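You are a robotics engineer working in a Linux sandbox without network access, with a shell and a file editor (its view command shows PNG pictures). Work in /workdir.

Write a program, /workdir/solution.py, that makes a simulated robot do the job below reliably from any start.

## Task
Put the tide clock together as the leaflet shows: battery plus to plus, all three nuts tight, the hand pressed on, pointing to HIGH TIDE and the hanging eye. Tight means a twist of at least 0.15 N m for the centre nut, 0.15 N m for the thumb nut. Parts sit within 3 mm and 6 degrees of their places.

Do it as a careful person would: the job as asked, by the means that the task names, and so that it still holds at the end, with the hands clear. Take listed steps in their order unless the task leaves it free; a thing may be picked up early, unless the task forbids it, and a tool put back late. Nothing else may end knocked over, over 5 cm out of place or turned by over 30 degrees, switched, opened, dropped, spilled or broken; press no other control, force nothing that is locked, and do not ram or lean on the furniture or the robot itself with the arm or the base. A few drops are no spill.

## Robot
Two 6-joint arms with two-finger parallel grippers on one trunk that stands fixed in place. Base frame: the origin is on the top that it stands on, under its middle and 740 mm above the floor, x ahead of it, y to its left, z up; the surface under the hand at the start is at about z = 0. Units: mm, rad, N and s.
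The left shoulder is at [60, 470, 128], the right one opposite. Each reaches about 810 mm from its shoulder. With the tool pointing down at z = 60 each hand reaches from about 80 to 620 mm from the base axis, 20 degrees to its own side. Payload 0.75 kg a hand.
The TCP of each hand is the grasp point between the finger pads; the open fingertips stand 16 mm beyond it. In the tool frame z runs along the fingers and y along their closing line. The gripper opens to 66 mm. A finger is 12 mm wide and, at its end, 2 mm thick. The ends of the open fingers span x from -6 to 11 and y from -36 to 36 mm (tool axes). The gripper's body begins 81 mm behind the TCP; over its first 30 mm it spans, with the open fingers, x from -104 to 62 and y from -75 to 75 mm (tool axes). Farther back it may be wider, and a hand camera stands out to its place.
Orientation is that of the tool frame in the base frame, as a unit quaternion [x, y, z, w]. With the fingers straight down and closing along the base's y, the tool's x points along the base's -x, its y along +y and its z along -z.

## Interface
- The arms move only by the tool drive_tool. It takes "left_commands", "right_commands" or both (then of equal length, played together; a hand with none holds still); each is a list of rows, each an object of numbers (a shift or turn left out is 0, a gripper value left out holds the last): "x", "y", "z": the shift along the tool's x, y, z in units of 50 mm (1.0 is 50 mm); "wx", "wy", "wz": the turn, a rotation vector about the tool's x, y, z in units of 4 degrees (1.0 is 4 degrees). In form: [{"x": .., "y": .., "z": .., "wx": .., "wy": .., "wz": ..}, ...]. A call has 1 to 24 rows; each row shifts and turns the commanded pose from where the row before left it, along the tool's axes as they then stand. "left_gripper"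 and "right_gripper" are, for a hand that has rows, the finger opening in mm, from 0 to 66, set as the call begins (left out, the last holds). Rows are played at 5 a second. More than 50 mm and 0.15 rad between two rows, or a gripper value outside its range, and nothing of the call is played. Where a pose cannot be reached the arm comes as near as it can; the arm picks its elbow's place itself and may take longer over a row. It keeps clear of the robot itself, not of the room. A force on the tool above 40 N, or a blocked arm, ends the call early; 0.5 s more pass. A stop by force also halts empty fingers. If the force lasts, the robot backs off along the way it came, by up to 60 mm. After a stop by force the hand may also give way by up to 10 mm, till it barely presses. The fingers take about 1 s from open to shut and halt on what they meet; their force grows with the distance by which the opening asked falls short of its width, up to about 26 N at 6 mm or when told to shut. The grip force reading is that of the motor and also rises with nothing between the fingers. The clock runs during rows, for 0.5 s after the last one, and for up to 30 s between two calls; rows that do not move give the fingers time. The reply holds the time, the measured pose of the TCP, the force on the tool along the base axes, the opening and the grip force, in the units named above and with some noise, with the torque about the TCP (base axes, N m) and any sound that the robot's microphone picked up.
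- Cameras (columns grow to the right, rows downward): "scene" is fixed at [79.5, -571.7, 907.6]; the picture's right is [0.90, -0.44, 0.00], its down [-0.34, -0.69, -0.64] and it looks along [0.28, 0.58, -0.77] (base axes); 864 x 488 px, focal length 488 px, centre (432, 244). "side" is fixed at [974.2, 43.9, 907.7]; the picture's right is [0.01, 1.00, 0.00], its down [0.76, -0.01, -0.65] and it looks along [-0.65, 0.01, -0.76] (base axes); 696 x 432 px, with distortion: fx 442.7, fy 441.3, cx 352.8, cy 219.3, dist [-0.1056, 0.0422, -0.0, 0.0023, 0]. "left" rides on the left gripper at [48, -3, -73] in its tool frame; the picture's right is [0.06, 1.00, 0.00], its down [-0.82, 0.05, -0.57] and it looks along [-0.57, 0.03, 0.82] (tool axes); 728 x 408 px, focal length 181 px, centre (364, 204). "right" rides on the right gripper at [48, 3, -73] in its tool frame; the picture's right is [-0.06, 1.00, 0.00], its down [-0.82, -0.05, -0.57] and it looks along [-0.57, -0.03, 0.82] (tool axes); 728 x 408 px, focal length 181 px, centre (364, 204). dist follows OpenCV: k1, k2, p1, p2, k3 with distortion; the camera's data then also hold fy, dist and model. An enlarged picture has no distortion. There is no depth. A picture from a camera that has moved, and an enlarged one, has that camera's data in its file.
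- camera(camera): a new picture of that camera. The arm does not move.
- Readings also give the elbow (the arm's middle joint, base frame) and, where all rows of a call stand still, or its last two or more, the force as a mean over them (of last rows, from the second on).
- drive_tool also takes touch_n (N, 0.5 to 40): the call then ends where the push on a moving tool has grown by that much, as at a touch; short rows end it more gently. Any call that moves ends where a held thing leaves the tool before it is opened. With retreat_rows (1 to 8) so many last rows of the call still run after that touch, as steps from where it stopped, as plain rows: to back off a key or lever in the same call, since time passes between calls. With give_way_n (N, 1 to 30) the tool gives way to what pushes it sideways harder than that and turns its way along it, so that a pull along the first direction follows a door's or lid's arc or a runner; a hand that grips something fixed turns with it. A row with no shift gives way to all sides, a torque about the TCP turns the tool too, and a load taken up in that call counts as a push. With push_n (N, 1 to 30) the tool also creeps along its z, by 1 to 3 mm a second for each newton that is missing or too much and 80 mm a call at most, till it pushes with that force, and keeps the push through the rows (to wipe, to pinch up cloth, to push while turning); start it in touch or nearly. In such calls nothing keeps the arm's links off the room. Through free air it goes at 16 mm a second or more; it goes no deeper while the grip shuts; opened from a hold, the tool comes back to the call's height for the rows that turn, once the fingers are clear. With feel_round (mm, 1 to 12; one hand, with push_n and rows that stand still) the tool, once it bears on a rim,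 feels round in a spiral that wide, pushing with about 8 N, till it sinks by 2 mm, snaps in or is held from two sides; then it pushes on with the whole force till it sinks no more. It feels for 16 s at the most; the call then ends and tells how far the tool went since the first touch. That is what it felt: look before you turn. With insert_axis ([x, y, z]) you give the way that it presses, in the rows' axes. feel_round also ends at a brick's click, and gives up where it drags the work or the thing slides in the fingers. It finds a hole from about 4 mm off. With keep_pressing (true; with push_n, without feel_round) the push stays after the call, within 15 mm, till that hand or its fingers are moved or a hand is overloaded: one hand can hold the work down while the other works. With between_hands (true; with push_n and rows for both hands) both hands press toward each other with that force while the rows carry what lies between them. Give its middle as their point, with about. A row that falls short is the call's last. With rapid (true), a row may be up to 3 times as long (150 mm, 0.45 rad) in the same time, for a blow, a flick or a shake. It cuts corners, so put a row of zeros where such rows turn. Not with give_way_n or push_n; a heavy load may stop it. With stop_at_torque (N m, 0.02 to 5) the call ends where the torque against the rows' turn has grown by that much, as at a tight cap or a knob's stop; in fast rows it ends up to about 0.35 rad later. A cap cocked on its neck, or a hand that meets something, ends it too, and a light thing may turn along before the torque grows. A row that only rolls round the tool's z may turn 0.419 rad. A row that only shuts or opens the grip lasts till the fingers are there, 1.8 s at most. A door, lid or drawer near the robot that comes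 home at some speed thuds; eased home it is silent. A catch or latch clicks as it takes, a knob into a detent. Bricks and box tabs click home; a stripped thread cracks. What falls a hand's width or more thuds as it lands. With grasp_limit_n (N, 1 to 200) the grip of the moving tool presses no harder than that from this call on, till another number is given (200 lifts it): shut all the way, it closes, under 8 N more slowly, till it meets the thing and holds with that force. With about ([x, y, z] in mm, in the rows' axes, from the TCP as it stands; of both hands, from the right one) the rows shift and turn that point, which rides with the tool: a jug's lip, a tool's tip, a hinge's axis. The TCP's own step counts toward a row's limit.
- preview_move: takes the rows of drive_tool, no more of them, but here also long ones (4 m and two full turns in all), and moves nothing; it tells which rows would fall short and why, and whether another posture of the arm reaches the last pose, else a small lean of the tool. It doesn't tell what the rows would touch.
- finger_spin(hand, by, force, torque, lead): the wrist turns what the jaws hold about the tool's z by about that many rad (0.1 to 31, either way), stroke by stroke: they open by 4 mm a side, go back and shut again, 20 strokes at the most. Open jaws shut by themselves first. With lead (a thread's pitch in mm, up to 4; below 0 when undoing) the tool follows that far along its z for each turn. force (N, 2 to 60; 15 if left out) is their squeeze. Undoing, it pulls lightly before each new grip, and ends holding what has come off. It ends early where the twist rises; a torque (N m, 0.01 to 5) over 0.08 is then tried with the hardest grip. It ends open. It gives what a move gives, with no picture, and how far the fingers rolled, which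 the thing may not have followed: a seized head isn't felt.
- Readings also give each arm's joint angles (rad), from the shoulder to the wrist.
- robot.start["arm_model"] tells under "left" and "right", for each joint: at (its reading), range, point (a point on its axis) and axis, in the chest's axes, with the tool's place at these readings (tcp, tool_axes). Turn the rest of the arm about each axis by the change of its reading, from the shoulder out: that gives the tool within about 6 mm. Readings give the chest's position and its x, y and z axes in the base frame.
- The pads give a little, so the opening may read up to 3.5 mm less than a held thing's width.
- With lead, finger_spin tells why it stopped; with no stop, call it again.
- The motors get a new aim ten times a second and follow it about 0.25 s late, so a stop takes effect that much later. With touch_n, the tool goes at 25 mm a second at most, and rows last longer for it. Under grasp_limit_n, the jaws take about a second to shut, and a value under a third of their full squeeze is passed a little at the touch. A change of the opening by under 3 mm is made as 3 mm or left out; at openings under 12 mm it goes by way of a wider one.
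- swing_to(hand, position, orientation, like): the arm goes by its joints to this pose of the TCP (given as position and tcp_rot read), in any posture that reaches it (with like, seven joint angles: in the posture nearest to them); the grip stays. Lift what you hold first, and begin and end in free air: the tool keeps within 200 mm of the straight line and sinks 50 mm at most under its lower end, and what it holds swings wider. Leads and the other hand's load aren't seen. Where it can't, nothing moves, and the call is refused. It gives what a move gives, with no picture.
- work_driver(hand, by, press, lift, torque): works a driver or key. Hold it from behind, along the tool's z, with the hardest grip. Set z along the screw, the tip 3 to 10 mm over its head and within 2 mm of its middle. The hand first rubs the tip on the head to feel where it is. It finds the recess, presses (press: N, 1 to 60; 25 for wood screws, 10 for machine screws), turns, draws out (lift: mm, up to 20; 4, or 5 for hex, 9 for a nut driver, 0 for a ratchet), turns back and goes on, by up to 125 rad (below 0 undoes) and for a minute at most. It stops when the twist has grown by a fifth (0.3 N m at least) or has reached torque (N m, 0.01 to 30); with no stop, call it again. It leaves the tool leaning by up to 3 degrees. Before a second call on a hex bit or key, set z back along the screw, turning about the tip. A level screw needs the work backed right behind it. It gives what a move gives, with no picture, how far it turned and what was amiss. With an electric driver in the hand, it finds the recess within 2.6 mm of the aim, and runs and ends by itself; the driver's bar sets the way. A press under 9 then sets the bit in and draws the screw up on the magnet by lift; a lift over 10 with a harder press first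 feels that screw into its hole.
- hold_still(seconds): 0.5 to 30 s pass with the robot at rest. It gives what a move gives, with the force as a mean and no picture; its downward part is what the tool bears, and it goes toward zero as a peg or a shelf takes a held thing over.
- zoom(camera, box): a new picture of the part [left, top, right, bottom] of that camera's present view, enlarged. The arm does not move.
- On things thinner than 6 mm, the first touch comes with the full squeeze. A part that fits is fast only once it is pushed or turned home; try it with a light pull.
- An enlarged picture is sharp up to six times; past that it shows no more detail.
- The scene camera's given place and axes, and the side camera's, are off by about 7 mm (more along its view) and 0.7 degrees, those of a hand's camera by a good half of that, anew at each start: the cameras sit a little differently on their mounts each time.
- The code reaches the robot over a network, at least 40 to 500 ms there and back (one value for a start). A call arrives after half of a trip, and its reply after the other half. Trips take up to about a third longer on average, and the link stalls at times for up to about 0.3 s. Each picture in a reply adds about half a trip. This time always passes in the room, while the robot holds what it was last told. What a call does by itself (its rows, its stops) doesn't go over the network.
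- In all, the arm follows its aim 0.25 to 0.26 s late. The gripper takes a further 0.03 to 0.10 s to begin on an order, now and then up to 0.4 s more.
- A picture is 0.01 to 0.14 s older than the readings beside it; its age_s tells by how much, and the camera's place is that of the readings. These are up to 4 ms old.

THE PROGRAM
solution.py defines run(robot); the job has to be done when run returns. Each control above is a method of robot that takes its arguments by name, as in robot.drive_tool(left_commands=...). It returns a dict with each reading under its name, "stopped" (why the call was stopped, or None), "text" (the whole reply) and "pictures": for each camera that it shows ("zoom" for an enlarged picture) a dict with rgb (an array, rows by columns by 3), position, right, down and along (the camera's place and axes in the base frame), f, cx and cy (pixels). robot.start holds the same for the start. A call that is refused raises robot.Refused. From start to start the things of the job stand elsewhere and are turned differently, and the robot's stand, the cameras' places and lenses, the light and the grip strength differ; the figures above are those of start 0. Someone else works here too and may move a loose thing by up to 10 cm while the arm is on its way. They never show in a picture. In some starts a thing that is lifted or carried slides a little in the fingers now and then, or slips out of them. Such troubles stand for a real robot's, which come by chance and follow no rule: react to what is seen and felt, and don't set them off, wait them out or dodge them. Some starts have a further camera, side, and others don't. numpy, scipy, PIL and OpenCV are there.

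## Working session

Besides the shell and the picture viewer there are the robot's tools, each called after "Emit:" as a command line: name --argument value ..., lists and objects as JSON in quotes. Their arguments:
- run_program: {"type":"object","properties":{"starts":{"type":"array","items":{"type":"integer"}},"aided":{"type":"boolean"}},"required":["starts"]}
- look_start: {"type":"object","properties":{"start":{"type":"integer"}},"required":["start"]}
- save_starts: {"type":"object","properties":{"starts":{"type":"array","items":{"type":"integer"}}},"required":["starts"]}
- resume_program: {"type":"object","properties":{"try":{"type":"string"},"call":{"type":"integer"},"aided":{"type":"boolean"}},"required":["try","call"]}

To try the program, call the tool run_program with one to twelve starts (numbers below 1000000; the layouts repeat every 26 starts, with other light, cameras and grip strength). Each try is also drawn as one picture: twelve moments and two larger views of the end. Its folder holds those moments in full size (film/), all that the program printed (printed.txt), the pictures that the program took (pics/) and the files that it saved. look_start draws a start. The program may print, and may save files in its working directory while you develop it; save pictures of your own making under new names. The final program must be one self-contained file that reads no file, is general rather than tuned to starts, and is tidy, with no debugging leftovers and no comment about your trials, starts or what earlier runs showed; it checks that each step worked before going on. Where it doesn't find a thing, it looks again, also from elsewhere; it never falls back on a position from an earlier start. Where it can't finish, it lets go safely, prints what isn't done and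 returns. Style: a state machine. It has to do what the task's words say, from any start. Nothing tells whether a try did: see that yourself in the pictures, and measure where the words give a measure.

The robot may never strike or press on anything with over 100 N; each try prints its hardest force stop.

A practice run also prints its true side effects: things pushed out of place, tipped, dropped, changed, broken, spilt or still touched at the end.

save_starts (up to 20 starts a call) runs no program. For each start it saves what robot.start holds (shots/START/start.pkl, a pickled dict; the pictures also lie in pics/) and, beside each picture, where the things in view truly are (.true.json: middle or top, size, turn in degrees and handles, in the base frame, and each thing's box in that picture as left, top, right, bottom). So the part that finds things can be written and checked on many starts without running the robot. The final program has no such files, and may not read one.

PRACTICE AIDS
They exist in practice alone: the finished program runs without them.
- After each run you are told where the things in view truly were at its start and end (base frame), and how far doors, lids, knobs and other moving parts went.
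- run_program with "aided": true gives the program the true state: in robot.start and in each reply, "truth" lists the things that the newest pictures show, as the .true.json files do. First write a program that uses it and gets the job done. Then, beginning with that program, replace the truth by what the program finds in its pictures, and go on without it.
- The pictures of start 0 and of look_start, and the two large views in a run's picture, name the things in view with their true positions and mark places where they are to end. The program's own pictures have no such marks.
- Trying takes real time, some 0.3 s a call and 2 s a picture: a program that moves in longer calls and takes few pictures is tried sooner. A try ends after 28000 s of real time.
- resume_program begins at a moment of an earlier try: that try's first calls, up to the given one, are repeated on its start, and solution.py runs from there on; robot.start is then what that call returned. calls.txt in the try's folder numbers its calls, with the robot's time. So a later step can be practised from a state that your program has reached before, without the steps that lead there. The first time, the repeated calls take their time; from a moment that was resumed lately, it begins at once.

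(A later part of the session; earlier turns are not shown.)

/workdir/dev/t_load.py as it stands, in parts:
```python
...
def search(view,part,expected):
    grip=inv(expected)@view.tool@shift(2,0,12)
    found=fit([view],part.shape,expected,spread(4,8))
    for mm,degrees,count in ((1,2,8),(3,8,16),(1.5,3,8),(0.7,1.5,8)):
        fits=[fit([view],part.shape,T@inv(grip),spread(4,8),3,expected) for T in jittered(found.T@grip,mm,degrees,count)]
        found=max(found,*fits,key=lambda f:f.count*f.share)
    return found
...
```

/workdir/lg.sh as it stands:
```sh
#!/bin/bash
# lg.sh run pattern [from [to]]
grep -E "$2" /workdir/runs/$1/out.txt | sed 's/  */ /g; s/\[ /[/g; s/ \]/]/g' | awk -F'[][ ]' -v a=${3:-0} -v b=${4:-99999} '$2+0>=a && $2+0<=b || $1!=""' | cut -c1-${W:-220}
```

Emit:
run_program --starts '[26,27,28,29,30,31,32,33,34,35,36,37]' --aided true

```text
start 26: the program ran to its end; ended at 2056 s after 958 calls; force stops 0; side effects: none; picture: runs/026_start26/film.png
truly, at the start (base frame, mm): tide clock back middle [344.0, 102.0, 35.0], turned -88.0 degrees; clock movement middle [254.0, 509.0, 30.0], turned -166.0 degrees; tide dial middle [385.0, 340.0, 26.0], turned -90.0 degrees; porthole rim middle [360.0, -149.0, 27.0], turned -180.0 degrees; battery middle [348.0, 264.0, 15.0], turned 18.0 degrees; centre nut middle [357.0, -56.0, 14.0], turned 81.0 degrees; clock hand middle [527.0, 487.0, 6.0], turned -89.0 degrees; thumb nut middle [182.0, -159.0, 7.0], turned -150.0 degrees; thumb nut middle [198.0, -306.0, 15.0], turned 95.0 degrees; movement board middle [335.0, 360.0, 10.0], turned -90.0 degrees; porthole board middle [323.0, -188.0, 4.0], turned -93.0 degrees; tide clock leaflet middle [593.0, 115.0, 133.0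], turned -86.0 degrees
truly, at the end (base frame, mm): tide clock back middle [343.0, 102.0, 35.0], turned -89.0 degrees; clock movement middle [345.0, 102.0, 43.0], turned -89.0 degrees; tide dial middle [336.0, 101.0, 43.0], turned -90.0 degrees; porthole rim middle [336.0, 102.0, 37.0], turned -89.0 degrees; battery middle [307.0, 101.0, 29.0], turned -88.0 degrees; centre nut middle [336.0, 101.0, 54.0], turned -107.0 degrees; clock hand middle [348.0, 102.0, 67.0], turned -89.0 degrees; thumb nut middle [334.0, 171.0, 63.0], turned 132.0 degrees; thumb nut middle [337.0, 33.0, 62.0], turned -113.0 degrees; movement board middle [335.0, 360.0, 10.0], turned -90.0 degrees; porthole board middle [323.0, -188.0, 4.0], turned -93.0 degrees
truly, parts that move: radio tuning knob turns from 0 (shut) to 270 (open) degrees: 0 at the start, 0 to 0 on the way, 0 at the end
PICK: the fingers missed the centre nut
ALIGN: the back has moved
ALIGN: the back has moved
ALIGN: the back has moved
The tide clock is put together.
calls 958 t 2056 END None

start 27: the program ran to its end; ended at 1446 s after 690 calls; force stops 0; side effects: none; picture: runs/026_start27/film.png
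truly, at the start (base frame, mm): tide clock back middle [265.0, 37.0, 35.0], turned -91.0 degrees; clock movement middle [318.0, 473.0, 31.0], turned -133.0 degrees; tide dial middle [343.0, 306.0, 26.0], turned -92.0 degrees; porthole rim middle [325.0, -165.0, 27.0], turned 146.0 degrees; battery middle [114.0, 243.0, 7.0], turned -57.0 degrees; centre nut middle [41.0, -72.0, 6.0], turned -162.0 degrees; clock hand middle [344.0, 195.0, 14.0], turned 97.0 degrees; thumb nut middle [90.0, -157.0, 7.0], turned -13.0 degrees; thumb nut middle [159.0, -167.0, 15.0], turned -91.0 degrees; porthole board middle [285.0, -210.0, 4.0], turned -90.0 degrees; tide clock leaflet middle [550.0, 50.0, 133.0], turned -90.0 degrees; movement board middle [294.0, 328.0, 10.0], turned -92.0 degrees
truly, at the end (base frame, mm): tide clock back middle [265.0, 43.0, 35.0], turned -88.0 degrees; clock movement middle [266.0, 43.0, 43.0], turned -88.0 degrees; tide dial middle [256.0, 43.0, 43.0], turned -88.0 degrees; porthole rim middle [257.0, 44.0, 37.0], turned 92.0 degrees; battery middle [228.0, 42.0, 29.0], turned -88.0 degrees; centre nut middle [257.0, 43.0, 54.0], turned 149.0 degrees; clock hand middle [269.0, 44.0, 67.0], turned -88.0 degrees; thumb nut middle [254.0, 112.0, 63.0], turned 169.0 degrees; thumb nut middle [259.0, -26.0, 62.0], turned 26.0 degrees; movement board middle [294.0, 328.0, 10.0], turned -92.0 degrees; porthole board middle [285.0, -210.0, 4.0], turned -90.0 degrees
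The tide clock is put together.
calls 690 t 1446 END None

start 28: the program ran to its end; ended at 1553 s after 760 calls; force stops 0; side effects: none; picture: runs/026_start28/film.png
truly, at the start (base frame, mm): tide clock back middle [305.0, 100.0, 35.0], turned -90.0 degrees; clock movement middle [279.0, 454.0, 33.0], turned 38.0 degrees; tide dial middle [394.0, 346.0, 26.0], turned -91.0 degrees; porthole rim middle [300.0, -214.0, 27.0], turned -12.0 degrees; battery middle [321.0, 263.0, 15.0], turned 41.0 degrees; centre nut middle [300.0, -39.0, 14.0], turned -64.0 degrees; clock hand middle [459.0, 414.0, 14.0], turned -63.0 degrees; thumb nut middle [532.0, -161.0, 7.0], turned -109.0 degrees; thumb nut middle [476.0, -155.0, 9.0], turned -35.0 degrees; movement board middle [345.0, 367.0, 10.0], turned -91.0 degrees; porthole board middle [335.0, -160.0, 4.0], turned -90.0 degrees; tide clock leaflet middle [600.0, 100.0, 133.0], turned -90.0 degrees
truly, at the end (base frame, mm): tide clock back middle [299.0, 99.0, 35.0], turned -93.0 degrees; clock movement middle [300.0, 99.0, 43.0], turned -92.0 degrees; tide dial middle [290.0, 99.0, 43.0], turned -93.0 degrees; porthole rim middle [292.0, 100.0, 37.0], turned -93.0 degrees; battery middle [262.0, 101.0, 29.0], turned -93.0 degrees; centre nut middle [291.0, 99.0, 54.0], turned 92.0 degrees; clock hand middle [303.0, 99.0, 67.0], turned -92.0 degrees; thumb nut middle [288.0, 31.0, 62.0], turned -175.0 degrees; thumb nut middle [294.0, 168.0, 63.0], turned -105.0 degrees; movement board middle [345.0, 367.0, 10.0], turned -91.0 degrees; porthole board middle [335.0, -160.0, 4.0], turned -90.0 degrees
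truly, parts that move: toy piano key C5 sharp slides from 0 (shut) to 8 (open) mm: -0 at the start, -0 to -0 on the way, -0 at the end; toy piano key C5 slides from 0 (shut) to 8 (open) mm: -0 at the start, -0 to -0 on the way, -0 at the end; toy piano key D5 sharp slides from 0 (shut) to 8 (open) mm: -0 at the start, -0 to -0 on the way, -0 at the end; toy piano key D5 slides from 0 (shut) to 8 (open) mm: -0 at the start, -0 to -0 on the way, -0 at the end
PICK: the fingers missed the centre nut
The tide clock is put together.
calls 760 t 1553 END None

start 29: the program ran to its end; ended at 1538 s after 729 calls; force stops 0; side effects: none; picture: runs/026_start29/film.png
truly, at the start (base frame, mm): tide clock back middle [337.0, 134.0, 35.0], turned -96.0 degrees; clock movement middle [348.0, 537.0, 31.0], turned -27.0 degrees; tide dial middle [386.0, 370.0, 26.0], turned -90.0 degrees; porthole rim middle [352.0, -218.0, 27.0], turned 2.0 degrees; battery middle [196.0, 308.0, 13.0], turned -168.0 degrees; centre nut middle [318.0, 8.0, 6.0], turned -72.0 degrees; clock hand middle [253.0, 504.0, 14.0], turned 97.0 degrees; thumb nut middle [181.0, -161.0, 10.0], turned 48.0 degrees; thumb nut middle [557.0, -147.0, 7.0], turned -78.0 degrees; movement board middle [336.0, 390.0, 10.0], turned -90.0 degrees; porthole board middle [321.0, -173.0, 4.0], turned -88.0 degrees; tide clock leaflet middle [596.0, 111.0, 133.0], turned -93.0 degrees
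truly, at the end (base frame, mm): tide clock back middle [335.0, 136.0, 35.0], turned -96.0 degrees; clock movement middle [336.0, 136.0, 43.0], turned -96.0 degrees; tide dial middle [327.0, 137.0, 43.0], turned -98.0 degrees; porthole rim middle [328.0, 137.0, 37.0], turned -96.0 degrees; battery middle [298.0, 140.0, 29.0], turned -96.0 degrees; centre nut middle [327.0, 137.0, 54.0], turned 78.0 degrees; clock hand middle [339.0, 136.0, 67.0], turned -95.0 degrees; thumb nut middle [334.0, 206.0, 63.0], turned 115.0 degrees; thumb nut middle [320.0, 68.0, 62.0], turned -108.0 degrees; movement board middle [336.0, 390.0, 10.0], turned -90.0 degrees; porthole board middle [321.0, -173.0, 4.0], turned -88.0 degrees
truly, parts that move: toy piano key C5 sharp slides from 0 (shut) to 8 (open) mm: -0 at the start, -0 to -0 on the way, -0 at the end; toy piano key C5 slides from 0 (shut) to 8 (open) mm: -0 at the start, -0 to -0 on the way, -0 at the end; toy piano key D5 sharp slides from 0 (shut) to 8 (open) mm: -0 at the start, -0 to -0 on the way, -0 at the end; toy piano key D5 slides from 0 (shut) to 8 (open) mm: -0 at the start, -0 to -0 on the way, -0 at the end
The tide clock is put together.
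calls 729 t 1538 END None

start 30: the program ran to its end; ended at 1843 s after 785 calls; force stops 0; side effects: none; picture: runs/026_start30/film.png
truly, at the start (base frame, mm): tide clock back middle [305.0, 100.0, 35.0], turned -90.0 degrees; clock movement middle [250.0, 478.0, 33.0], turned -122.0 degrees; tide dial middle [385.0, 340.0, 26.0], turned -90.0 degrees; porthole rim middle [338.0, -205.0, 27.0], turned 25.0 degrees; battery middle [321.0, 257.0, 15.0], turned 150.0 degrees; centre nut middle [327.0, -26.0, 10.0], turned -18.0 degrees; clock hand middle [397.0, 482.0, 14.0], turned -80.0 degrees; thumb nut middle [465.0, 38.0, 7.0], turned 34.0 degrees; thumb nut middle [55.0, -108.0, 7.0], turned -140.0 degrees; movement board middle [335.0, 360.0, 10.0], turned -90.0 degrees; porthole board middle [298.0, -165.0, 4.0], turned -93.0 degrees; tide clock leaflet middle [595.0, 75.0, 133.0], turned -90.0 degrees; toy piano key C5 middle [832.0, -399.0, 119.0], slid to -0.0 (shut 0.0, open 8.0)
truly, at the end (base frame, mm): tide clock back middle [307.0, 100.0, 35.0], turned -91.0 degrees; clock movement middle [308.0, 100.0, 43.0], turned -92.0 degrees; tide dial middle [299.0, 101.0, 43.0], turned -91.0 degrees; porthole rim middle [300.0, 100.0, 37.0], turned 89.0 degrees; battery middle [270.0, 101.0, 29.0], turned -91.0 degrees; centre nut middle [299.0, 101.0, 54.0], turned 129.0 degrees; clock hand middle [311.0, 101.0, 67.0], turned -91.0 degrees; thumb nut middle [300.0, 170.0, 63.0], turned 27.0 degrees; thumb nut middle [298.0, 32.0, 62.0], turned -10.0 degrees; movement board middle [335.0, 360.0, 10.0], turned -90.0 degrees; porthole board middle [298.0, -165.0, 4.0], turned -93.0 degrees
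truly, parts that move: toy piano key C5 slides from 0 (shut) to 8 (open) mm: -0 at the start, -0 to -0 on the way, -0 at the end; radio tuning knob turns from 0 (shut) to 270 (open) degrees: 0 at the start, 0 to 0 on the way, 0 at the end
The tide clock is put together.
calls 785 t 1843 END None

start 31: the program ran to its end; ended at 1887 s after 842 calls; force stops 0; side effects: none; picture: runs/026_start31/film.png
truly, at the start (base frame, mm): tide clock back middle [305.0, 100.0, 35.0], turned -90.0 degrees; clock movement middle [296.0, 450.0, 33.0], turned -140.0 degrees; tide dial middle [385.0, 340.0, 26.0], turned -90.0 degrees; porthole rim middle [382.0, -120.0, 27.0], turned 40.0 degrees; battery middle [304.0, 236.0, 15.0], turned 95.0 degrees; centre nut middle [183.0, -53.0, 10.0], turned 88.0 degrees; clock hand middle [500.0, 416.0, 6.0], turned 177.0 degrees; thumb nut middle [448.0, 26.0, 7.0], turned -176.0 degrees; thumb nut middle [224.0, -277.0, 15.0], turned -178.0 degrees; movement board middle [335.0, 360.0, 10.0], turned -90.0 degrees; porthole board middle [330.0, -151.0, 4.0], turned -84.0 degrees; tide clock leaflet middle [600.0, 118.0, 133.0], turned -89.0 degrees
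truly, at the end (base frame, mm): tide clock back middle [303.0, 99.0, 35.0], turned -90.0 degrees; clock movement middle [304.0, 99.0, 43.0], turned -90.0 degrees; tide dial middle [295.0, 99.0, 43.0], turned -90.0 degrees; porthole rim middle [296.0, 99.0, 37.0], turned 90.0 degrees; battery middle [266.0, 99.0, 29.0], turned -90.0 degrees; centre nut middle [295.0, 99.0, 54.0], turned -25.0 degrees; clock hand middle [307.0, 99.0, 67.0], turned -90.0 degrees; thumb nut middle [296.0, 168.0, 63.0], turned -7.0 degrees; thumb nut middle [295.0, 30.0, 62.0], turned -55.0 degrees; movement board middle [335.0, 360.0, 10.0], turned -90.0 degrees; porthole board middle [330.0, -151.0, 4.0], turned -84.0 degrees
The tide clock is put together.
calls 842 t 1887 END None

start 32: the program ran to its end; ended at 1986 s after 904 calls; force stops 0; side effects: none; picture: runs/026_start32/film.png
truly, at the start (base frame, mm): tide clock back middle [305.0, 100.0, 35.0], turned -90.0 degrees; clock movement middle [202.0, 471.0, 30.0], turned 124.0 degrees; tide dial middle [395.0, 350.0, 26.0], turned -92.0 degrees; porthole rim middle [371.0, -189.0, 27.0], turned 99.0 degrees; battery middle [111.0, 294.0, 7.0], turned -96.0 degrees; centre nut middle [143.0, -36.0, 6.0], turned -39.0 degrees; clock hand middle [381.0, 501.0, 14.0], turned -56.0 degrees; thumb nut middle [149.0, -105.0, 7.0], turned -52.0 degrees; thumb nut middle [458.0, -31.0, 15.0], turned 32.0 degrees; movement board middle [346.0, 372.0, 10.0], turned -92.0 degrees; porthole board middle [351.0, -148.0, 4.0], turned -91.0 degrees; tide clock leaflet middle [599.0, 118.0, 133.0], turned -89.0 degrees
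truly, at the end (base frame, mm): tide clock back middle [295.0, 99.0, 35.0], turned -99.0 degrees; clock movement middle [296.0, 99.0, 43.0], turned -99.0 degrees; tide dial middle [287.0, 101.0, 43.0], turned -100.0 degrees; porthole rim middle [288.0, 100.0, 37.0], turned 81.0 degrees; battery middle [259.0, 105.0, 29.0], turned -99.0 degrees; centre nut middle [287.0, 101.0, 54.0], turned 111.0 degrees; clock hand middle [299.0, 99.0, 67.0], turned -99.0 degrees; thumb nut middle [276.0, 32.0, 62.0], turned 56.0 degrees; thumb nut middle [458.0, -31.0, 15.0], turned 33.0 degrees; movement board middle [346.0, 372.0, 10.0], turned -92.0 degrees; porthole board middle [351.0, -148.0, 4.0], turned -91.0 degrees
PICK: the left arm was stopped: out of reach
PICK: the left arm was stopped: out of reach
PICK: the left arm was stopped: out of reach
PICK: the left arm was stopped: out of reach
PICK: the left arm was stopped: out of reach
PICK: the right arm was stopped: stopped in row 9 (right hand): the held thing left the tool; th
ALIGN: the back has moved
ALIGN: the right arm can't reach [294.  35. 114.]
TIGHTEN: the left arm was stopped: stopped in row 4 (left hand): the held thing left the tool; the 
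Not done: thumb nut, thumb nut.
calls 904 t 1986 END thumb nut

start 33: the program ran to its end; ended at 1920 s after 882 calls; force stops 0; side effects: none; picture: runs/026_start33/film.png
truly, at the start (base frame, mm): tide clock back middle [320.0, 95.0, 35.0], turned -92.0 degrees; clock movement middle [288.0, 516.0, 29.0], turned -95.0 degrees; tide dial middle [385.0, 340.0, 26.0], turned -90.0 degrees; porthole rim middle [350.0, -131.0, 27.0], turned -164.0 degrees; battery middle [224.0, 370.0, 15.0], turned -54.0 degrees; centre nut middle [286.0, -29.0, 14.0], turned -46.0 degrees; clock hand middle [272.0, 394.0, 14.0], turned -179.0 degrees; thumb nut middle [188.0, -301.0, 11.0], turned -66.0 degrees; thumb nut middle [171.0, -146.0, 15.0], turned 114.0 degrees; movement board middle [335.0, 360.0, 10.0], turned -90.0 degrees; porthole board middle [301.0, -155.0, 4.0], turned -88.0 degrees; toy piano key C5 middle [832.0, -399.0, 119.0], slid to -0.0 (shut 0.0, open 8.0)
truly, at the end (base frame, mm): tide clock back middle [305.0, 99.0, 35.0], turned -96.0 degrees; clock movement middle [306.0, 99.0, 43.0], turned -96.0 degrees; tide dial middle [298.0, 100.0, 43.0], turned -97.0 degrees; porthole rim middle [297.0, 101.0, 37.0], turned -96.0 degrees; battery middle [268.0, 103.0, 29.0], turned -95.0 degrees; centre nut middle [297.0, 100.0, 54.0], turned 108.0 degrees; clock hand middle [309.0, 99.0, 67.0], turned -95.0 degrees; thumb nut middle [304.0, 169.0, 63.0], turned 128.0 degrees; thumb nut middle [290.0, 31.0, 62.0], turned -165.0 degrees; movement board middle [335.0, 360.0, 10.0], turned -90.0 degrees; porthole board middle [301.0, -155.0, 4.0], turned -88.0 degrees
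truly, parts that move: toy piano key C5 slides from 0 (shut) to 8 (open) mm: -0 at the start, -0 to -0 on the way, -0 at the end
SCREW: the thumb nut isn't on its thread
PLAN_PICK: neither hand can get at the thumb nut
PLAN_PICK: neither hand can get at the thumb nut
The tide clock is put together.
calls 882 t 1920 END None

start 34: the program ran to its end; ended at 1544 s after 639 calls; force stops 0; side effects: none; picture: runs/026_start34/film.png
truly, at the start (base frame, mm): tide clock back middle [311.0, 78.0, 35.0], turned -86.0 degrees; clock movement middle [331.0, 473.0, 33.0], turned 180.0 degrees; tide dial middle [385.0, 340.0, 26.0], turned -90.0 degrees; porthole rim middle [347.0, -204.0, 27.0], turned -81.0 degrees; battery middle [206.0, 328.0, 15.0], turned -59.0 degrees; centre nut middle [144.0, 4.0, 6.0], turned -38.0 degrees; clock hand middle [325.0, 571.0, 6.0], turned -86.0 degrees; thumb nut middle [218.0, -118.0, 15.0], turned 122.0 degrees; thumb nut middle [150.0, -147.0, 7.0], turned -162.0 degrees; movement board middle [335.0, 360.0, 10.0], turned -90.0 degrees; porthole board middle [331.0, -168.0, 4.0], turned -91.0 degrees; tide clock leaflet middle [600.0, 100.0, 133.0], turned -90.0 degrees; toy piano key C5 middle [832.0, -399.0, 119.0], slid to -0.0 (shut 0.0, open 8.0)
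truly, at the end (base frame, mm): tide clock back middle [312.0, 75.0, 35.0], turned -88.0 degrees; clock movement middle [313.0, 75.0, 43.0], turned -89.0 degrees; tide dial middle [304.0, 76.0, 43.0], turned -89.0 degrees; porthole rim middle [304.0, 75.0, 37.0], turned 92.0 degrees; battery middle [275.0, 74.0, 29.0], turned -88.0 degrees; centre nut middle [304.0, 75.0, 54.0], turned 131.0 degrees; clock hand middle [316.0, 76.0, 67.0], turned -88.0 degrees; thumb nut middle [302.0, 144.0, 63.0], turned -61.0 degrees; thumb nut middle [306.0, 6.0, 62.0], turned -72.0 degrees; movement board middle [335.0, 360.0, 10.0], turned -90.0 degrees; porthole board middle [331.0, -168.0, 4.0], turned -91.0 degrees
truly, parts that move: toy piano key C5 slides from 0 (shut) to 8 (open) mm: -0 at the start, -0 to -0 on the way, -0 at the end
The tide clock is put together.
calls 639 t 1544 END None

start 35: the program ran to its end; ended at 4541 s after 1758 calls; force stops 1, the hardest at 46 N; side effects: none; picture: runs/026_start35/film.png
truly, at the start (base frame, mm): tide clock back middle [316.0, 37.0, 35.0], turned -91.0 degrees; clock movement middle [331.0, 512.0, 29.0], turned -138.0 degrees; tide dial middle [356.0, 331.0, 26.0], turned -85.0 degrees; porthole rim middle [379.0, -201.0, 27.0], turned -88.0 degrees; battery middle [216.0, 327.0, 15.0], turned 4.0 degrees; centre nut middle [305.0, -77.0, 14.0], turned -15.0 degrees; clock hand middle [290.0, 419.0, 14.0], turned 128.0 degrees; thumb nut middle [237.0, -213.0, 15.0], turned -30.0 degrees; thumb nut middle [56.0, -174.0, 7.0], turned 17.0 degrees; movement board middle [305.0, 346.0, 10.0], turned -85.0 degrees; porthole board middle [334.0, -202.0, 4.0], turned -88.0 degrees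; toy piano key C5 middle [832.0, -449.0, 119.0], slid to -0.0 (shut 0.0, open 8.0)
truly, at the end (base frame, mm): tide clock back middle [316.0, 37.0, 35.0], turned -91.0 degrees; clock movement middle [182.0, -24.0, 25.0], turned 61.0 degrees; tide dial middle [191.0, -29.0, 26.0], turned 63.0 degrees; porthole rim middle [379.0, -201.0, 27.0], turned -88.0 degrees; battery middle [279.0, 38.0, 29.0], turned -91.0 degrees; centre nut middle [190.0, -28.0, 43.0], turned -8.0 degrees; clock hand middle [290.0, 419.0, 14.0], turned 128.0 degrees; thumb nut middle [237.0, -213.0, 15.0], turned -30.0 degrees; thumb nut middle [56.0, -174.0, 7.0], turned 17.0 degrees; movement board middle [305.0, 346.0, 10.0], turned -85.0 degrees; porthole board middle [334.0, -202.0, 4.0], turned -88.0 degrees
truly, parts that move: toy piano key C5 slides from 0 (shut) to 8 (open) mm: -0 at the start, -0 to -0 on the way, -0 at the end
LOCATE: the centre nut isn't to be seen
LOCATE: the centre nut isn't to be seen
LOCATE: the centre nut isn't to be seen
LOCATE: the centre nut isn't to be seen
LOCATE: the centre nut isn't to be seen
LOCATE: the centre nut isn't to be seen
LOCATE: the centre nut isn't to be seen
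LOCATE: the centre nut isn't to be seen
LOCATE: the centre nut isn't to be seen
LOCATE: the centre nut isn't to be seen
LOCATE: the centre nut isn't to be seen
LOCATE: the centre nut isn't to be seen
LOCATE: the centre nut isn't to be seen
LOCATE: the centre nut isn't to be seen
LOCATE: the centre nut isn't to be seen
Not done: centre nut, hand, rim, thumb nut, thumb nut.
calls 1758 t 4540 END centre nut

start 36: the program ran to its end; ended at 4348 s after 1765 calls; force stops 0; side effects: none; picture: runs/026_start36/film.png
truly, at the start (base frame, mm): tide clock back middle [346.0, 96.0, 35.0], turned -94.0 degrees; clock movement middle [376.0, 575.0, 25.0], turned 12.0 degrees; tide dial middle [385.0, 340.0, 26.0], turned -90.0 degrees; porthole rim middle [383.0, -158.0, 27.0], turned -92.0 degrees; battery middle [140.0, -10.0, 7.0], turned -78.0 degrees; centre nut middle [288.0, -80.0, 14.0], turned -174.0 degrees; clock hand middle [211.0, 549.0, 6.0], turned -11.0 degrees; thumb nut middle [196.0, -236.0, 10.0], turned 118.0 degrees; thumb nut middle [197.0, -168.0, 9.0], turned 70.0 degrees; movement board middle [335.0, 360.0, 10.0], turned -90.0 degrees; porthole board middle [338.0, -157.0, 4.0], turned -92.0 degrees
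truly, at the end (base frame, mm): 
ALIGN: the back has moved
ALIGN: the right arm was stopped: stopped in row 6 (right hand): the held thing left the tool; th
LOCATE: the rim isn't to be seen
ALIGN: the back has moved
PICK: the right arm was stopped: stopped in row 7 (right hand): the held thing left the tool; th
PLAN_PICK: neither hand can get at the thumb nut
PLAN_PICK: neither hand can get at the thumb nut
LOCATE: the thumb nut isn't to be seen
LOCATE: the thumb nut isn't to be seen
LOCATE: the thumb nut isn't to be seen
LOCATE: the thumb nut isn't to be seen
LOCATE: the thumb nut isn't to be seen
PLAN_PICK: neither hand can get at the thumb nut
PLAN_PICK: neither hand can get at the thumb nut
LOCATE: the thumb nut isn't to be seen
LOCATE: the thumb nut isn't to be seen
LOCATE: the thumb nut isn't to be seen
LOCATE: the thumb nut isn't to be seen
PLAN_PICK: neither hand can get at the thumb nut
Not done: thumb nut.
calls 1765 t 4348 END thumb nut

start 37: the program ran to its end; ended at 1585 s after 717 calls; force stops 0; side effects: none; picture: runs/026_start37/film.png
truly, at the start (base frame, mm): tide clock back middle [311.0, 92.0, 35.0], turned -93.0 degrees; clock movement middle [249.0, 451.0, 33.0], turned 82.0 degrees; tide dial middle [388.0, 348.0, 26.0], turned -91.0 degrees; porthole rim middle [371.0, -135.0, 27.0], turned 52.0 degrees; battery middle [376.0, 267.0, 15.0], turned 156.0 degrees; centre nut middle [173.0, 0.0, 6.0], turned 141.0 degrees; clock hand middle [412.0, 446.0, 14.0], turned -177.0 degrees; thumb nut middle [194.0, -127.0, 9.0], turned -49.0 degrees; thumb nut middle [212.0, -271.0, 15.0], turned -25.0 degrees; movement board middle [338.0, 369.0, 10.0], turned -91.0 degrees; porthole board middle [335.0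, -160.0, 4.0], turned -90.0 degrees; tide clock leaflet middle [593.0, 112.0, 133.0], turned -91.0 degrees
truly, at the end (base frame, mm): tide clock back middle [310.0, 95.0, 35.0], turned -90.0 degrees; clock movement middle [312.0, 94.0, 43.0], turned -90.0 degrees; tide dial middle [302.0, 94.0, 43.0], turned -91.0 degrees; porthole rim middle [303.0, 94.0, 37.0], turned -90.0 degrees; battery middle [273.0, 95.0, 30.0], turned -90.0 degrees; centre nut middle [303.0, 95.0, 54.0], turned -57.0 degrees; clock hand middle [315.0, 95.0, 67.0], turned -89.0 degrees; thumb nut middle [302.0, 164.0, 63.0], turned -133.0 degrees; thumb nut middle [303.0, 26.0, 62.0], turned 101.0 degrees; movement board middle [338.0, 369.0, 10.0], turned -91.0 degrees; porthole board middle [335.0, -160.0, 4.0], turned -90.0 degrees
The tide clock is put together.
calls 717 t 1585 END None
```

View /workdir/runs/026_start27/film.png

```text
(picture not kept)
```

```bash
cd /workdir && cat > dev/s_tight.py <<'EOF'
import sys,re,glob
for run in sorted(glob.glob(f'/workdir/runs/{sys.argv[1]}*')):
    cur=None
    for l in open(run+'/out.txt'):
        m=re.search(r'===== (\w+) (\w*)',l)
        if m:
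            if cur: print(run[-2:],cur[0],cur[1][:5],f'{sum(a for a,_,_ in cur[2]):.1f}rad',' '.join(f'{z*100:.0f}/{g}' for a,z,g in cur[2][-7:]))
            cur=(l.split()[0],m[2],[]) if m[1]=='TIGHTEN' else None
        m=re.search(r'twist (\S+) .*Mz (\S+) lag (\S+)',l)
        if m and cur: cur[2].append((float(m[1]),float(m[2]),int(m[3])))
EOF
python3 dev/s_tight.py 026
```

```text
26 [332 centr 4.8rad 4/8 6/11 9/10 6/12 2/5 8/5 5/6
26 [373 centr 1.0rad -2/0 11/13 26/22 32/23
26 [670 thumb 5.5rad 3/0 6/0 0/4 4/4 5/6 5/3 16/14
26 [709 thumb 0.5rad 31/20 28/14 22/16
26 [736 thumb 0.3rad 31/18
26 [764 thumb 0.4rad 30/23 30/22
26 [792 thumb 0.3rad 33/21
26 [884 thumb 5.7rad 7/0 1/-8 3/0 9/1 8/-2 1/-4 4/1
26 [924 thumb 4.7rad 7/1 10/-2 11/3 10/4 9/-6 14/5 30/18
27 [304 centr 5.6rad 3/6 6/3 3/7 3/8 2/3 3/8 2/5
27 [350 centr 1.1rad 7/2 3/9 24/15 30/22
27 [511 thumb 4.8rad 5/7 6/6 8/13 23/21 22/19 28/22 37/25
27 [625 thumb 5.5rad 3/4 5/8 6/10 3/10 2/9 3/9 9/10
27 [663 thumb 2.4rad 5/15 4/15 17/19 3/10 15/11 24/23 28/34
28 [294 centr 5.3rad 5/9 6/13 1/10 3/5 0/9 3/11 1/10
28 [356 centr 2.8rad 6/12 4/10 1/11 7/19 18/22 31/32 36/39
28 [547 thumb 5.3rad 5/13 2/12 4/17 1/10 0/13 3/14 3/14
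28 [585 thumb 3.8rad 4/17 4/10 0/16 12/19 18/21 32/30 41/33
28 [697 thumb 5.0rad 10/18 5/20 6/21 4/27 7/21 9/25 13/25
28 [740 thumb 0.3rad 43/43
29 [253 centr 5.5rad 3/7 4/7 6/10 2/2 3/4 7/7 28/19
29 [318 centr 0.3rad 37/31
29 [492 thumb 5.7rad 7/5 5/4 4/6 5/13 4/3 3/7 4/5
29 [529 thumb 5.3rad 8/5 7/8 4/7 4/7 6/10 8/13 13/17
29 [569 thumb 0.3rad 39/34
29 [661 thumb 5.6rad 5/6 6/-3 7/1 4/7 3/0 3/3 5/6
29 [698 thumb 2.7rad 9/8 8/17 2/3 21/19 27/22 31/26 36/28
30 [342 centr 4.3rad 3/6 8/10 1/14 20/20 28/30 31/29 32/31
30 [550 thumb 5.2rad 3/3 2/8 6/7 4/10 7/7 7/10 5/13
30 [591 thumb 1.3rad 8/11 6/9 7/14 25/22 31/28 32/27
30 [715 thumb 5.6rad 9/15 6/17 2/15 -1/15 10/21 6/16 4/19
30 [756 thumb 1.8rad 8/21 3/18 17/26 24/36 28/39 33/38 33/42
31 [345 centr 5.5rad 8/3 3/7 9/4 3/4 5/5 1/8 4/4
31 [388 centr 1.9rad -1/6 -1/6 4/7 1/9 18/16 28/29 34/36
31 [620 thumb 4.4rad 6/5 23/20 29/25 35/27 31/26 32/27 30/25
31 [665 thumb 0.3rad 42/30
31 [772 thumb 5.6rad 1/12 8/14 11/17 6/19 12/16 7/10 6/16
31 [813 thumb 2.4rad 7/14 6/16 9/20 2/11 22/29 31/34 34/37
32 [364 centr 5.5rad 6/7 1/4 1/8 6/-3 -2/1 2/1 17/9
32 [409 centr 1.1rad 29/15 24/13 20/6 17/9 8/8 37/29
32 [667 thumb 5.7rad 4/10 -1/4 5/14 5/13 3/7 4/3 0/5
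32 [711 thumb 3.0rad 21/26 30/27 26/22 23/23 18/19 12/9 -10/-4
32 [746 thumb 0.9rad 21/21 17/16 12/10 16/18
32 [770 thumb 0.0rad 
32 [793 thumb 0.3rad 20/18
32 [820 thumb 0.7rad 20/11 14/11 -1/2
32 [845 thumb 1.0rad 3/4 33/22 27/19 25/21 25/19 1/-1
32 [878 thumb 0.6rad 15/11 0/0
33 [317 centr 5.5rad 3/12 1/9 7/5 2/4 1/7 1/5 1/6
33 [362 centr 1.1rad 7/11 3/3 16/21 29/24 38/30
33 [573 thumb 5.6rad 5/7 7/5 4/6 3/2 6/8 7/8 2/12
33 [616 thumb 2.5rad 6/9 7/12 9/12 15/13 21/17 27/21 36/24
33 [849 thumb 3.2rad 4/17 7/12 1/4 15/20 25/29 31/32 35/32
34 [286 centr 5.1rad 2/8 6/10 6/6 5/7 3/0 3/1 -1/7
34 [327 centr 0.8rad 10/8 24/23 30/19 37/26
34 [502 thumb 2.5rad 6/8 2/7 5/7 4/4 22/15 17/16 27/24
34 [603 thumb 4.2rad 9/9 5/4 11/8 20/19 27/17 29/20 36/26
36 [372 centr 5.4rad 2/0 -1/3 4/6 2/1 4/4 2/8 6/8
36 [417 centr 1.2rad -1/-1 7/-2 11/19 36/23
36 [778 thumb 5.6rad 2/-3 3/0 0/0 5/2 5/-1 1/0 4/2
36 [816 thumb 1.1rad 9/6 15/5 26/16 28/15 30/29 32/21
37 [340 centr 4.1rad 4/-2 1/-1 1/3 7/3 27/17 33/22 33/25
37 [541 thumb 3.4rad 2/6 7/4 12/9 24/17 23/19 29/19 36/28
37 [651 thumb 5.5rad 10/7 11/9 8/16 10/16 7/17 12/11 12/12
37 [692 thumb 0.7rad 12/13 17/22 26/27
```

```bash
cd /workdir && W=175 ./lg.sh 026_start35 '=====|TROUBLE' | grep -n -m1 'CARRY centrenut'; W=175 ./lg.sh 026_start35 '.' 205 300 | grep -v 'descend' | head -70
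```

```text
48:[224 539] ===== CARRY centrenut cpu 91
[207 493] inspect back [296.61 33.78 0.31 -1.63 0.] marks [0.78] [[316, 38, 35, -91]]
[207 493] ===== CHOOSE dial cpu 80
[207 493] ===== LOCATE dial cpu 80
[211 502] inspect dial [296.62 33.17 37.85 -1.58 0.] marks [0.93] [[308, 37, 44, -91]] off [0.03 -0.61 -0.47 0. 0. 0.04] [[316, 38, 35, -91]]
[211 502] ===== CHECK dial cpu 83
[211 502] ===== CHOOSE dial cpu 83
[211 502] ===== LOCATE centrenut cpu 83
[216 517] inspect centre nut [292.49 -81.35 8.29 -1.65 0.] marks [0.88 0.46] [[305, -77, 14, -15]]
[216 517] ===== CHECK centrenut cpu 89
[216 517] ===== PLAN_PICK centrenut cpu 89
[216 517] plan centre nut direct 1.34 right lean 0 37.9 [296.61 33.78 49.31 -1.63 0.]
[216 517] ===== PICK centrenut cpu 89
[218 526] glance centre nut True 0.91 157 [0.08 0.06 0. 0. 0. 0.]
[219 528] grip 38 38.1
[222 536] grip 0 20.9
[224 539] load centre nut 0.9 change [0.52 -0.09 0.14 -0.24 -0.08 -0.] vs plan [0.64 -0.04 -1.28 -0.05 0.11 -0.09] w 20.5
[224 539] ===== CARRY centrenut cpu 91
[227 548] load centre nut 0.88 change [0.1 0.11 -0.13 0.08 -0.21 -0.01] vs plan [0.56 -0.02 -1.15 0.09 -0.07 -0.08] w 20.5
[228 548] stands True 0.78 542 [0.64 -0.13 0.01] [[316, 38, 35, -91]]
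[228 548] ===== ALIGN centrenut cpu 92
[235 569] load centre nut 0.92 change [-0.02 -0.04 0.03 -0.12 0.1 0.] vs plan [0.56 -0.03 -1.18 0.06 0.08 -0.09] w 20.5
[236 569] stands True 0.83 440 [-0.31 -0.17 -0.01] [[316, 38, 35, -91]]
[236 569] ===== INSERT centrenut cpu 93
[236 569] stage0 off [0.36 0.41 20.17 -0.19 -0.2 -5.31] [0.8 3. 1.9]
[237 573] stage sink off [0.12 -0.52 11.34 -0.43 -0.04 -5.26] [1.8 4.4 1.7]
[238 574] stage sink off [0.16 -0. 7.51 -0.3 -0.01 -5.29] [2.7 5.5 6.1]
[239 574] load centre nut 0.88 change [0.09 0.03 -0.16 -0.71 -0.14 -0.01] vs plan [0.3 0.07 -1.01 0.54 0.62 -0.07] w 20.5
[241 587] twist 5.5 off [0.46 -0.28 10.25 0.59 0.15 -5.01] F [-0.5 -0.8 -0.1] Mz 0.02 lag 9 w 20.5 
[242 589] ===== CARRY centrenut cpu 94
[245 600] load centre nut 0.9 change [0.06 0.11 -0.05 0.32 -0.23 0.02] vs plan [0.31 0.08 -0.97 0.58 0.23 -0.09] w 20.5
[246 600] stands False 0.22 152 [0. 0. 0.] [[316, 37, 35, -91]]
[246 600] ===== LOCATE_BACK centrenut cpu 96
[252 618] inspect back [296.45 32.89 -0.15 -1.94 0.] marks [0.44] [[316, 37, 35, -91]]
[252 618] ===== CARRY centrenut cpu 100
[256 635] load centre nut 0.88 change [-0.03 -0.04 0.14 -0.21 0.18 -0.] vs plan [0.27 0.07 -1.1 0.53 0.5 -0.09] w 20.5
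[257 635] stands False 0.2 142 [0. 0. 0.] [[316, 37, 35, -91]]
[257 635] ===== LOCATE_BACK centrenut cpu 101
[263 653] inspect back [296.3 32.84 0.03 -1.96 0.] marks [0.45] [[316, 37, 35, -91]]
[263 653] ===== CARRY centrenut cpu 105
[267 670] load centre nut 0.88 change [0. -0.03 0.09 -0.19 0.02 -0.01] vs plan [0.23 0.08 -1.19 0.6 0.67 -0.08] w 20.5
[268 670] stands False 0.21 143 [0. 0. 0.] [[316, 37, 35, -91]]
[268 670] ===== LOCATE_BACK centrenut cpu 106
[274 688] inspect back [296.61 32.82 -0.1 -1.92 0.] marks [0.47] [[316, 37, 35, -91]]
[274 688] ===== CARRY centrenut cpu 110
[278 705] load centre nut 0.88 change [0.07 0.1 -0.07 0.11 -0.08 -0.] vs plan [0.15 0.08 -1.13 0.62 0.53 -0.08] w 20.5
[279 705] stands False 0.18 121 [0. 0. 0.] [[316, 37, 35, -91]]
[279 705] ===== LOCATE_BACK centrenut cpu 111
[285 722] inspect back [296.48 32.88 0.23 -1.99 0.] marks [0.45] [[316, 37, 35, -91]]
[285 722] ===== CARRY centrenut cpu 115
[289 739] load centre nut 0.89 change [-0.07 -0.11 0.22 -0.3 0.21 -0.01] vs plan [0.15 0.08 -1.34 0.58 0.91 -0.06] w 20.5
[290 739] stands False 0.2 143 [0. 0. 0.] [[316, 37, 35, -91]]
[290 739] ===== LOCATE_BACK centrenut cpu 116
[296 756] inspect back [296.42 32.71 -0.27 -1.94 0.] marks [0.45] [[316, 37, 35, -91]]
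[296 756] ===== CARRY centrenut cpu 120
[300 774] load centre nut 0.91 change [0.08 0.16 -0.13 0.22 -0.04 -0.] vs plan [0.05 0.06 -1.21 0.51 0.69 -0.06] w 20.5
```

```bash
cd /workdir && W=150 ./lg.sh 026_start32 '.' 700 830 | grep -v 'stage\|inspect\|CHOOSE\|CHECK\|LOCATE' | head -75
```

```text
[707 1577] ===== SCREW thumbnut cpu 244
[710 1587] grip 34 34.0
[711 1587] glance thumb nut True 0.85 102 [0.21 -68.54 56.12] [[291, 31, 63, -161], [458, -31, 15, 33]] [[293, 100, 43, -94]] [[302, 100, 35, -93]]
[711 1587] ===== TIGHTEN thumbnut cpu 244
[712 1590] descend left [-2.25 -0.46 2.85 0.19 -0.5 0.12] F [-0.4 0.3 0.8]
[713 1593] descend left [-0.04 0.38 0.6 -0.14 -0.12 -0.05] F [-0.2 -0.6 1.]
[714 1594] grip 0 21.4
[716 1597] bear 12.0 tip [-0.55 -65.46 60.] F [-0.5 0.6 11.6] Mz 0.01 lag -1 w 21.4 
[717 1599] twist 0.34 tip [0.51 -65.44 60.] F [-0.2 1.1 9.3] Mz 0.03 lag 5 w 21.4 
[718 1601] twist 0.34 tip [1.65 -66.1 59.89] F [0. 0.4 9.1] Mz 0.03 lag 4 w 21.4 
[719 1603] twist 0.34 tip [2.41 -66.99 59.58] F [-1.1 1.4 7.9] Mz 0.04 lag 12 w 21.4 
[720 1605] twist 0.34 tip [2.9 -67.81 59.6] F [0. 0.2 10.3] Mz 0.03 lag 6 w 21.4 
[721 1607] twist 0.34 tip [2.85 -68.74 59.89] F [-0.3 1.1 7.3] Mz 0.12 lag 13 w 21.4 
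[722 1608] twist 0.25 tip [2.78 -69.64 59.48] F [-1.2 2. 7.8] Mz 0.15 lag 18 w 21.4 
[723 1610] twist 0.21 tip [2.32 -70.17 59.38] F [-1.5 2. 7.3] Mz 0.21 lag 26 w 21.4 
[724 1612] twist 0.14 tip [1.85 -70.57 59.29] F [-1.7 1.2 6.5] Mz 0.3 lag 27 w 21.4 
[726 1615] twist 0.09 tip [1.41 -70.54 59.] F [-2. 1.8 7.] Mz 0.26 lag 22 w 22.1 
[727 1616] twist 0.08 tip [1.06 -70.69 58.72] F [-2. 3.5 7.] Mz 0.23 lag 23 w 22.4 
[728 1618] twist 0.11 tip [0.76 -70.81 58.22] F [-2. 3.1 8.4] Mz 0.18 lag 19 w 22.8 
[729 1619] twist 0.18 tip [0.28 -70.96 57.34] F [-1.2 2.6 7.6] Mz 0.12 lag 9 w 22.8 
[730 1621] twist 0.25 tip [-0.23 -71.18 56.35] F [-0.6 1.1 5.8] Mz -0.1 lag -4 w 21.4 
[732 1624] grip 32 32.7
[734 1628] grip 66 65.7
[742 1642] ===== SCREW thumbnut cpu 252
[745 1653] grip 34 33.7
[746 1653] glance thumb nut True 0.78 94 [0.28 -68.8 55.75] [[290, 31, 62, 70], [458, -31, 15, 33]] [[293, 100, 43, -94]] [[302, 100, 35, -93]]
[746 1653] ===== TIGHTEN thumbnut cpu 252
[747 1656] descend left [-1.48 -1.56 2.09 0.1 -0.41 0.11] F [0.5 -1.8 1.4]
[748 1659] descend left [-0.43 0.1 0.96 0.24 0.1 0.23] F [0.6 -0.7 2.]
[749 1660] grip 0 21.4
[750 1662] bear 12.0 tip [-1.17 -65.37 58.58] F [0.4 -1.9 15.] Mz -0.08 lag -6 w 21.4 
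[751 1664] twist 0.34 tip [-0.05 -64.39 57.8] F [0. 0.8 6.] Mz 0.21 lag 21 w 22.4 
[752 1666] twist 0.14 tip [0.82 -64.03 57.6] F [-0.6 1.2 7.6] Mz 0.17 lag 16 w 22.8 
[753 1667] twist 0.19 tip [2.49 -63.34 57.21] F [-0.2 3.6 4.5] Mz 0.12 lag 10 w 22.8 
[754 1669] twist 0.25 tip [4.43 -62.93 56.73] F [1.4 4.1 3.9] Mz 0.16 lag 18 w 21.4 
[756 1672] grip 32 32.3
[758 1676] grip 66 66.0
[766 1692] ===== SCREW thumbnut cpu 260
[769 1702] grip 34 34.0
[770 1702] glance thumb nut True 0.8 96 [-0.03 -68.97 55.25] [[290, 31, 62, 67], [458, -31, 15, 33]] [[293, 100, 43, -94]] [[302, 100, 35, -93]]
[770 1702] ===== TIGHTEN thumbnut cpu 261
[771 1706] descend left [-2.96 -0.66 1.54 0.31 -0.39 0.16] F [0.5 -1.5 1.6]
[772 1709] descend left [0.05 -1.28 -0.09 -0.05 0.1 0.22] F [0.8 -1. 2.]
[773 1712] descend left [0.61 0.64 0.58 0.05 -0.15 -0.28] F [0.8 -1.3 1.9]
[774 1715] descend left [0.51 -0.66 0.79 0.12 -0.07 0.2] F [0.4 -1.1 1.3]
[775 1716] grip 0 21.4
[776 1718] bear 12.0 tip [-0.55 -66.16 56.98] F [0.5 -0.4 14.5] Mz 0.02 lag 0 w 21.4 
[778 1720] grip 32 32.3
[780 1724] grip 66 66.0
[789 1742] ===== SCREW thumbnut cpu 268
[792 1752] grip 34 34.0
[793 1752] glance thumb nut True 0.78 94 [-0.09 -68.55 55.9] [[290, 31, 62, 67], [458, -31, 15, 33]] [[293, 100, 43, -94]] [[302, 100, 35, -93]]
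[793 1752] ===== TIGHTEN thumbnut cpu 268
[794 1756] descend left [-2.06 -1.35 3.03 0.31 -0.23 0.15] F [0. -0.7 1.5]
[795 1759] descend left [0.02 -1.07 0.43 -0.05 -0.27 -0.15] F [1.6 -0.5 1.4]
[796 1762] descend left [-1.04 0.19 -0.22 -0.13 0.16 0.2] F [2. -1.8 1.5]
[797 1765] descend left [0.16 0.1 -1.25 -0.27 -0.14 0.02] F [0.5 -1. 2.]
[798 1768] descend left [-0.43 1.34 0.25 -0.1 -0.15 -0.29] F [0.5 -0.2 2.1]
[799 1771] descend left [1.38 -0.78 -0.3 0.29 0.26 0.19] F [0.7 -1.2 1.5]
[800 1774] descend left [-0.08 0.5 1.27 0.05 0.02 0.04] F [0. -1. 1.4]
[801 1776] grip 0 21.4
[803 1778] bear 12.0 tip [-0.76 -65.13 58.65] F [1.4 -2.2 14.2] Mz -0.03 lag -4 w 21.4 
[804 1780] twist 0.34 tip [0.79 -64.01 56.58] F [0.8 -1.4 10.6] Mz 0.2 lag 18 w 22.8 
[806 1783] grip 34 33.7
[808 1787] grip 66 65.7
[816 1803] ===== SCREW thumbnut cpu 276
[819 1814] grip 34 33.7
[820 1814] glance thumb nut True 0.82 97 [0.05 -68.8 55.93] [[290, 31, 62, 67], [458, -31, 15, 33]] [[293, 100, 43, -94]] [[301, 100, 35, -93]]
[820 1814] ===== TIGHTEN thumbnut cpu 276
[821 1817] descend left [-3.41 -2.2 2.64 0.14 -0.46 0.08] F [-0.1 -1.5 2.]
[822 1820] descend left [1.3 0.39 1.62 0.11 0.01 0.22] F [1. -1.9 1.7]
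[823 1823] descend left [0.51 0.02 -0.79 -0.07 -0.02 -0.19] F [0.1 -0.9 2.3]
[824 1824] grip 0 21.4
[827 1829] bear 12.0 tip [-0.77 -66.18 60.4] F [-0.2 0.5 12.7] Mz -0.05 lag -10 w 21.4 
[828 1830] twist 0.34 tip [0.35 -65.46 58.33] F [-0.7 1.5 9.7] Mz 0.2 lag 11 w 22.8 
```

```bash
cd /workdir && W=150 ./lg.sh 026_start32 'TROUBLE|plan |<' | grep -v load | head -40; grep -m1 'out of reach' runs/026_start32/out.txt | cut -c1-600; for r in 26 29 27; do W=140 ./lg.sh 026_start$r 'inspect thumb.*off' | cut -d' ' -f1,7,12-19; done
```

```text
[88 213] plan battery direct 0.43 left lean 0 30 [265.56 101.6 29. -89.79 90.]
[110 256] < drive_tool {'heard': 'snap'}
[126 284] plan movement direct 2.54 left lean -20 60 [294.7 101.7 18.16 0.16 0.]
[130 293] < drive_tool {'left hand out of reach, approached as far as the arm can': "row 7 (row 7: the arm would meet the robot's body; short by 3.0 m
[130 293] TROUBLE the left arm was stopped: out of reach
[142 318] plan movement direct 3.52 left lean -20 60 [294.52 101.75 18.01 0.14 0.]
[146 328] < drive_tool {'left hand out of reach, approached as far as the arm can': "row 9 (row 9: the arm would meet the robot's body; short by 11.0 
[146 328] TROUBLE the left arm was stopped: out of reach
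[158 352] plan movement direct 4.52 left lean -20 60 [294.63 101.69 18.47 0.13 0.]
[162 363] < drive_tool {'left hand out of reach, approached as far as the arm can': "row 8 (row 8: the arm would meet the robot's body; short by 6.0 m
[162 363] TROUBLE the left arm was stopped: out of reach
[174 388] plan movement direct 5.51 left lean -20 60 [294.55 101.75 18.18 0.18 0.]
[178 399] < drive_tool {'left hand out of reach, approached as far as the arm can': "row 8 (row 8: the arm would meet the robot's body; short by 9.0 m
[178 399] TROUBLE the left arm was stopped: out of reach
[190 423] plan movement direct 6.49 left lean -20 60 [294.52 101.83 18.21 0.14 0.]
[194 434] < drive_tool {'left hand out of reach, approached as far as the arm can': "row 8 (row 8: the arm would meet the robot's body; short by 7.0 m
[194 434] TROUBLE the left arm was stopped: out of reach
[206 459] plan movement direct 7.27 left lean -32 60 [294.59 101.78 18.37 0.13 0.]
[248 553] plan dial direct 0.11 left lean 0 35.8 [294.6 101.81 37.75 0.16 0.]
[289 633] plan centre nut direct 0.05 left lean 0 37.9 [294.62 101.57 49.19 -164.75 0.]
[445 984] plan hand direct 0.18 left lean 0 30 [293.46 102.03 61.24 -1.43 0.]
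[468 1032] < drive_tool {'heard': 'snap'}
[485 1064] plan rim direct 1.58 right lean 0 19.5 [293.03 102. 18.17 -1.46 0.]
[525 1144] plan thumb nut direct 0.79 right lean 0 38.94 [291.28 32.69 56.06 118.62 0.]
[533 1164] < drive_tool {'stopped': 'stopped in row 9 (right hand): the held thing left the tool'}
[533 1164] TROUBLE the right arm was stopped: stopped in row 9 (right hand): the held thing left the tool; the commanded pose is now the measured one
[549 1196] plan thumb nut direct 0.86 right lean 0 38.94 [291.63 32.46 55.95 -136.3 0.]
[571 1248] TROUBLE the back has moved
[583 1282] TROUBLE the right arm can't reach [294. 35. 114.]
[606 1342] plan thumb nut direct 0.04 left lean 0 38.94 [291.29 32.5 56.12 -31.45 0.]
[858 1890] < drive_tool {'stopped': 'stopped in row 4 (left hand): the held thing left the tool'}
[858 1890] TROUBLE the left arm was stopped: stopped in row 4 (left hand): the held thing left the tool; the commanded pose is now the measured one
[130 293]    < drive_tool {'left hand out of reach, approached as far as the arm can': "row 7 (row 7: the arm would meet the robot's body; short by 3.0 mm and 0.017 rad)"}
[705 34.09 [0.76] [[182, -159, 7, -150], [338, 32, 62,
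[732 33.91 [0.67] [[182, -159, 7, -150], [337, 32, 62,
[760 33.66 [0.78] [[182, -159, 7, -150], [337, 32, 62,
[788 34.1 [0.76] [[182, -159, 7, -150], [337, 32, 62,
[812 33.79 [0.83] [[182, -159, 7, -150], [337, 32, 62,
[920 173.04 [0.77] [[334, 171, 63, 38], [338, 33, 62,
[957 172.74 [0.76] [[334, 171, 63, 132], [337, 33, 62,
[525 67.56 [0.68] [[181, -161, 10, 48], [320, 67, 63,
[565 67.37 [0.75] [[181, -161, 10, 48], [320, 67, 62,
[589 67.4 [0.76] [[181, -161, 10, 48], [320, 67, 62,
[694 205.87 [0.69] [[334, 206, 63, -92], [321, 68, 62,
[728 206.08 [0.72] [[334, 206, 63, 115], [320, 68, 62,
[547 -30.73 [0.64] [[90, -157, 7, -13], [251, -31, 62,
[659 112.1 [0.75] [[255, 111, 63, -57], [258, -27, 62,
[689 112.93 [0.71] [[254, 112, 63, 169], [259, -26, 62,
```

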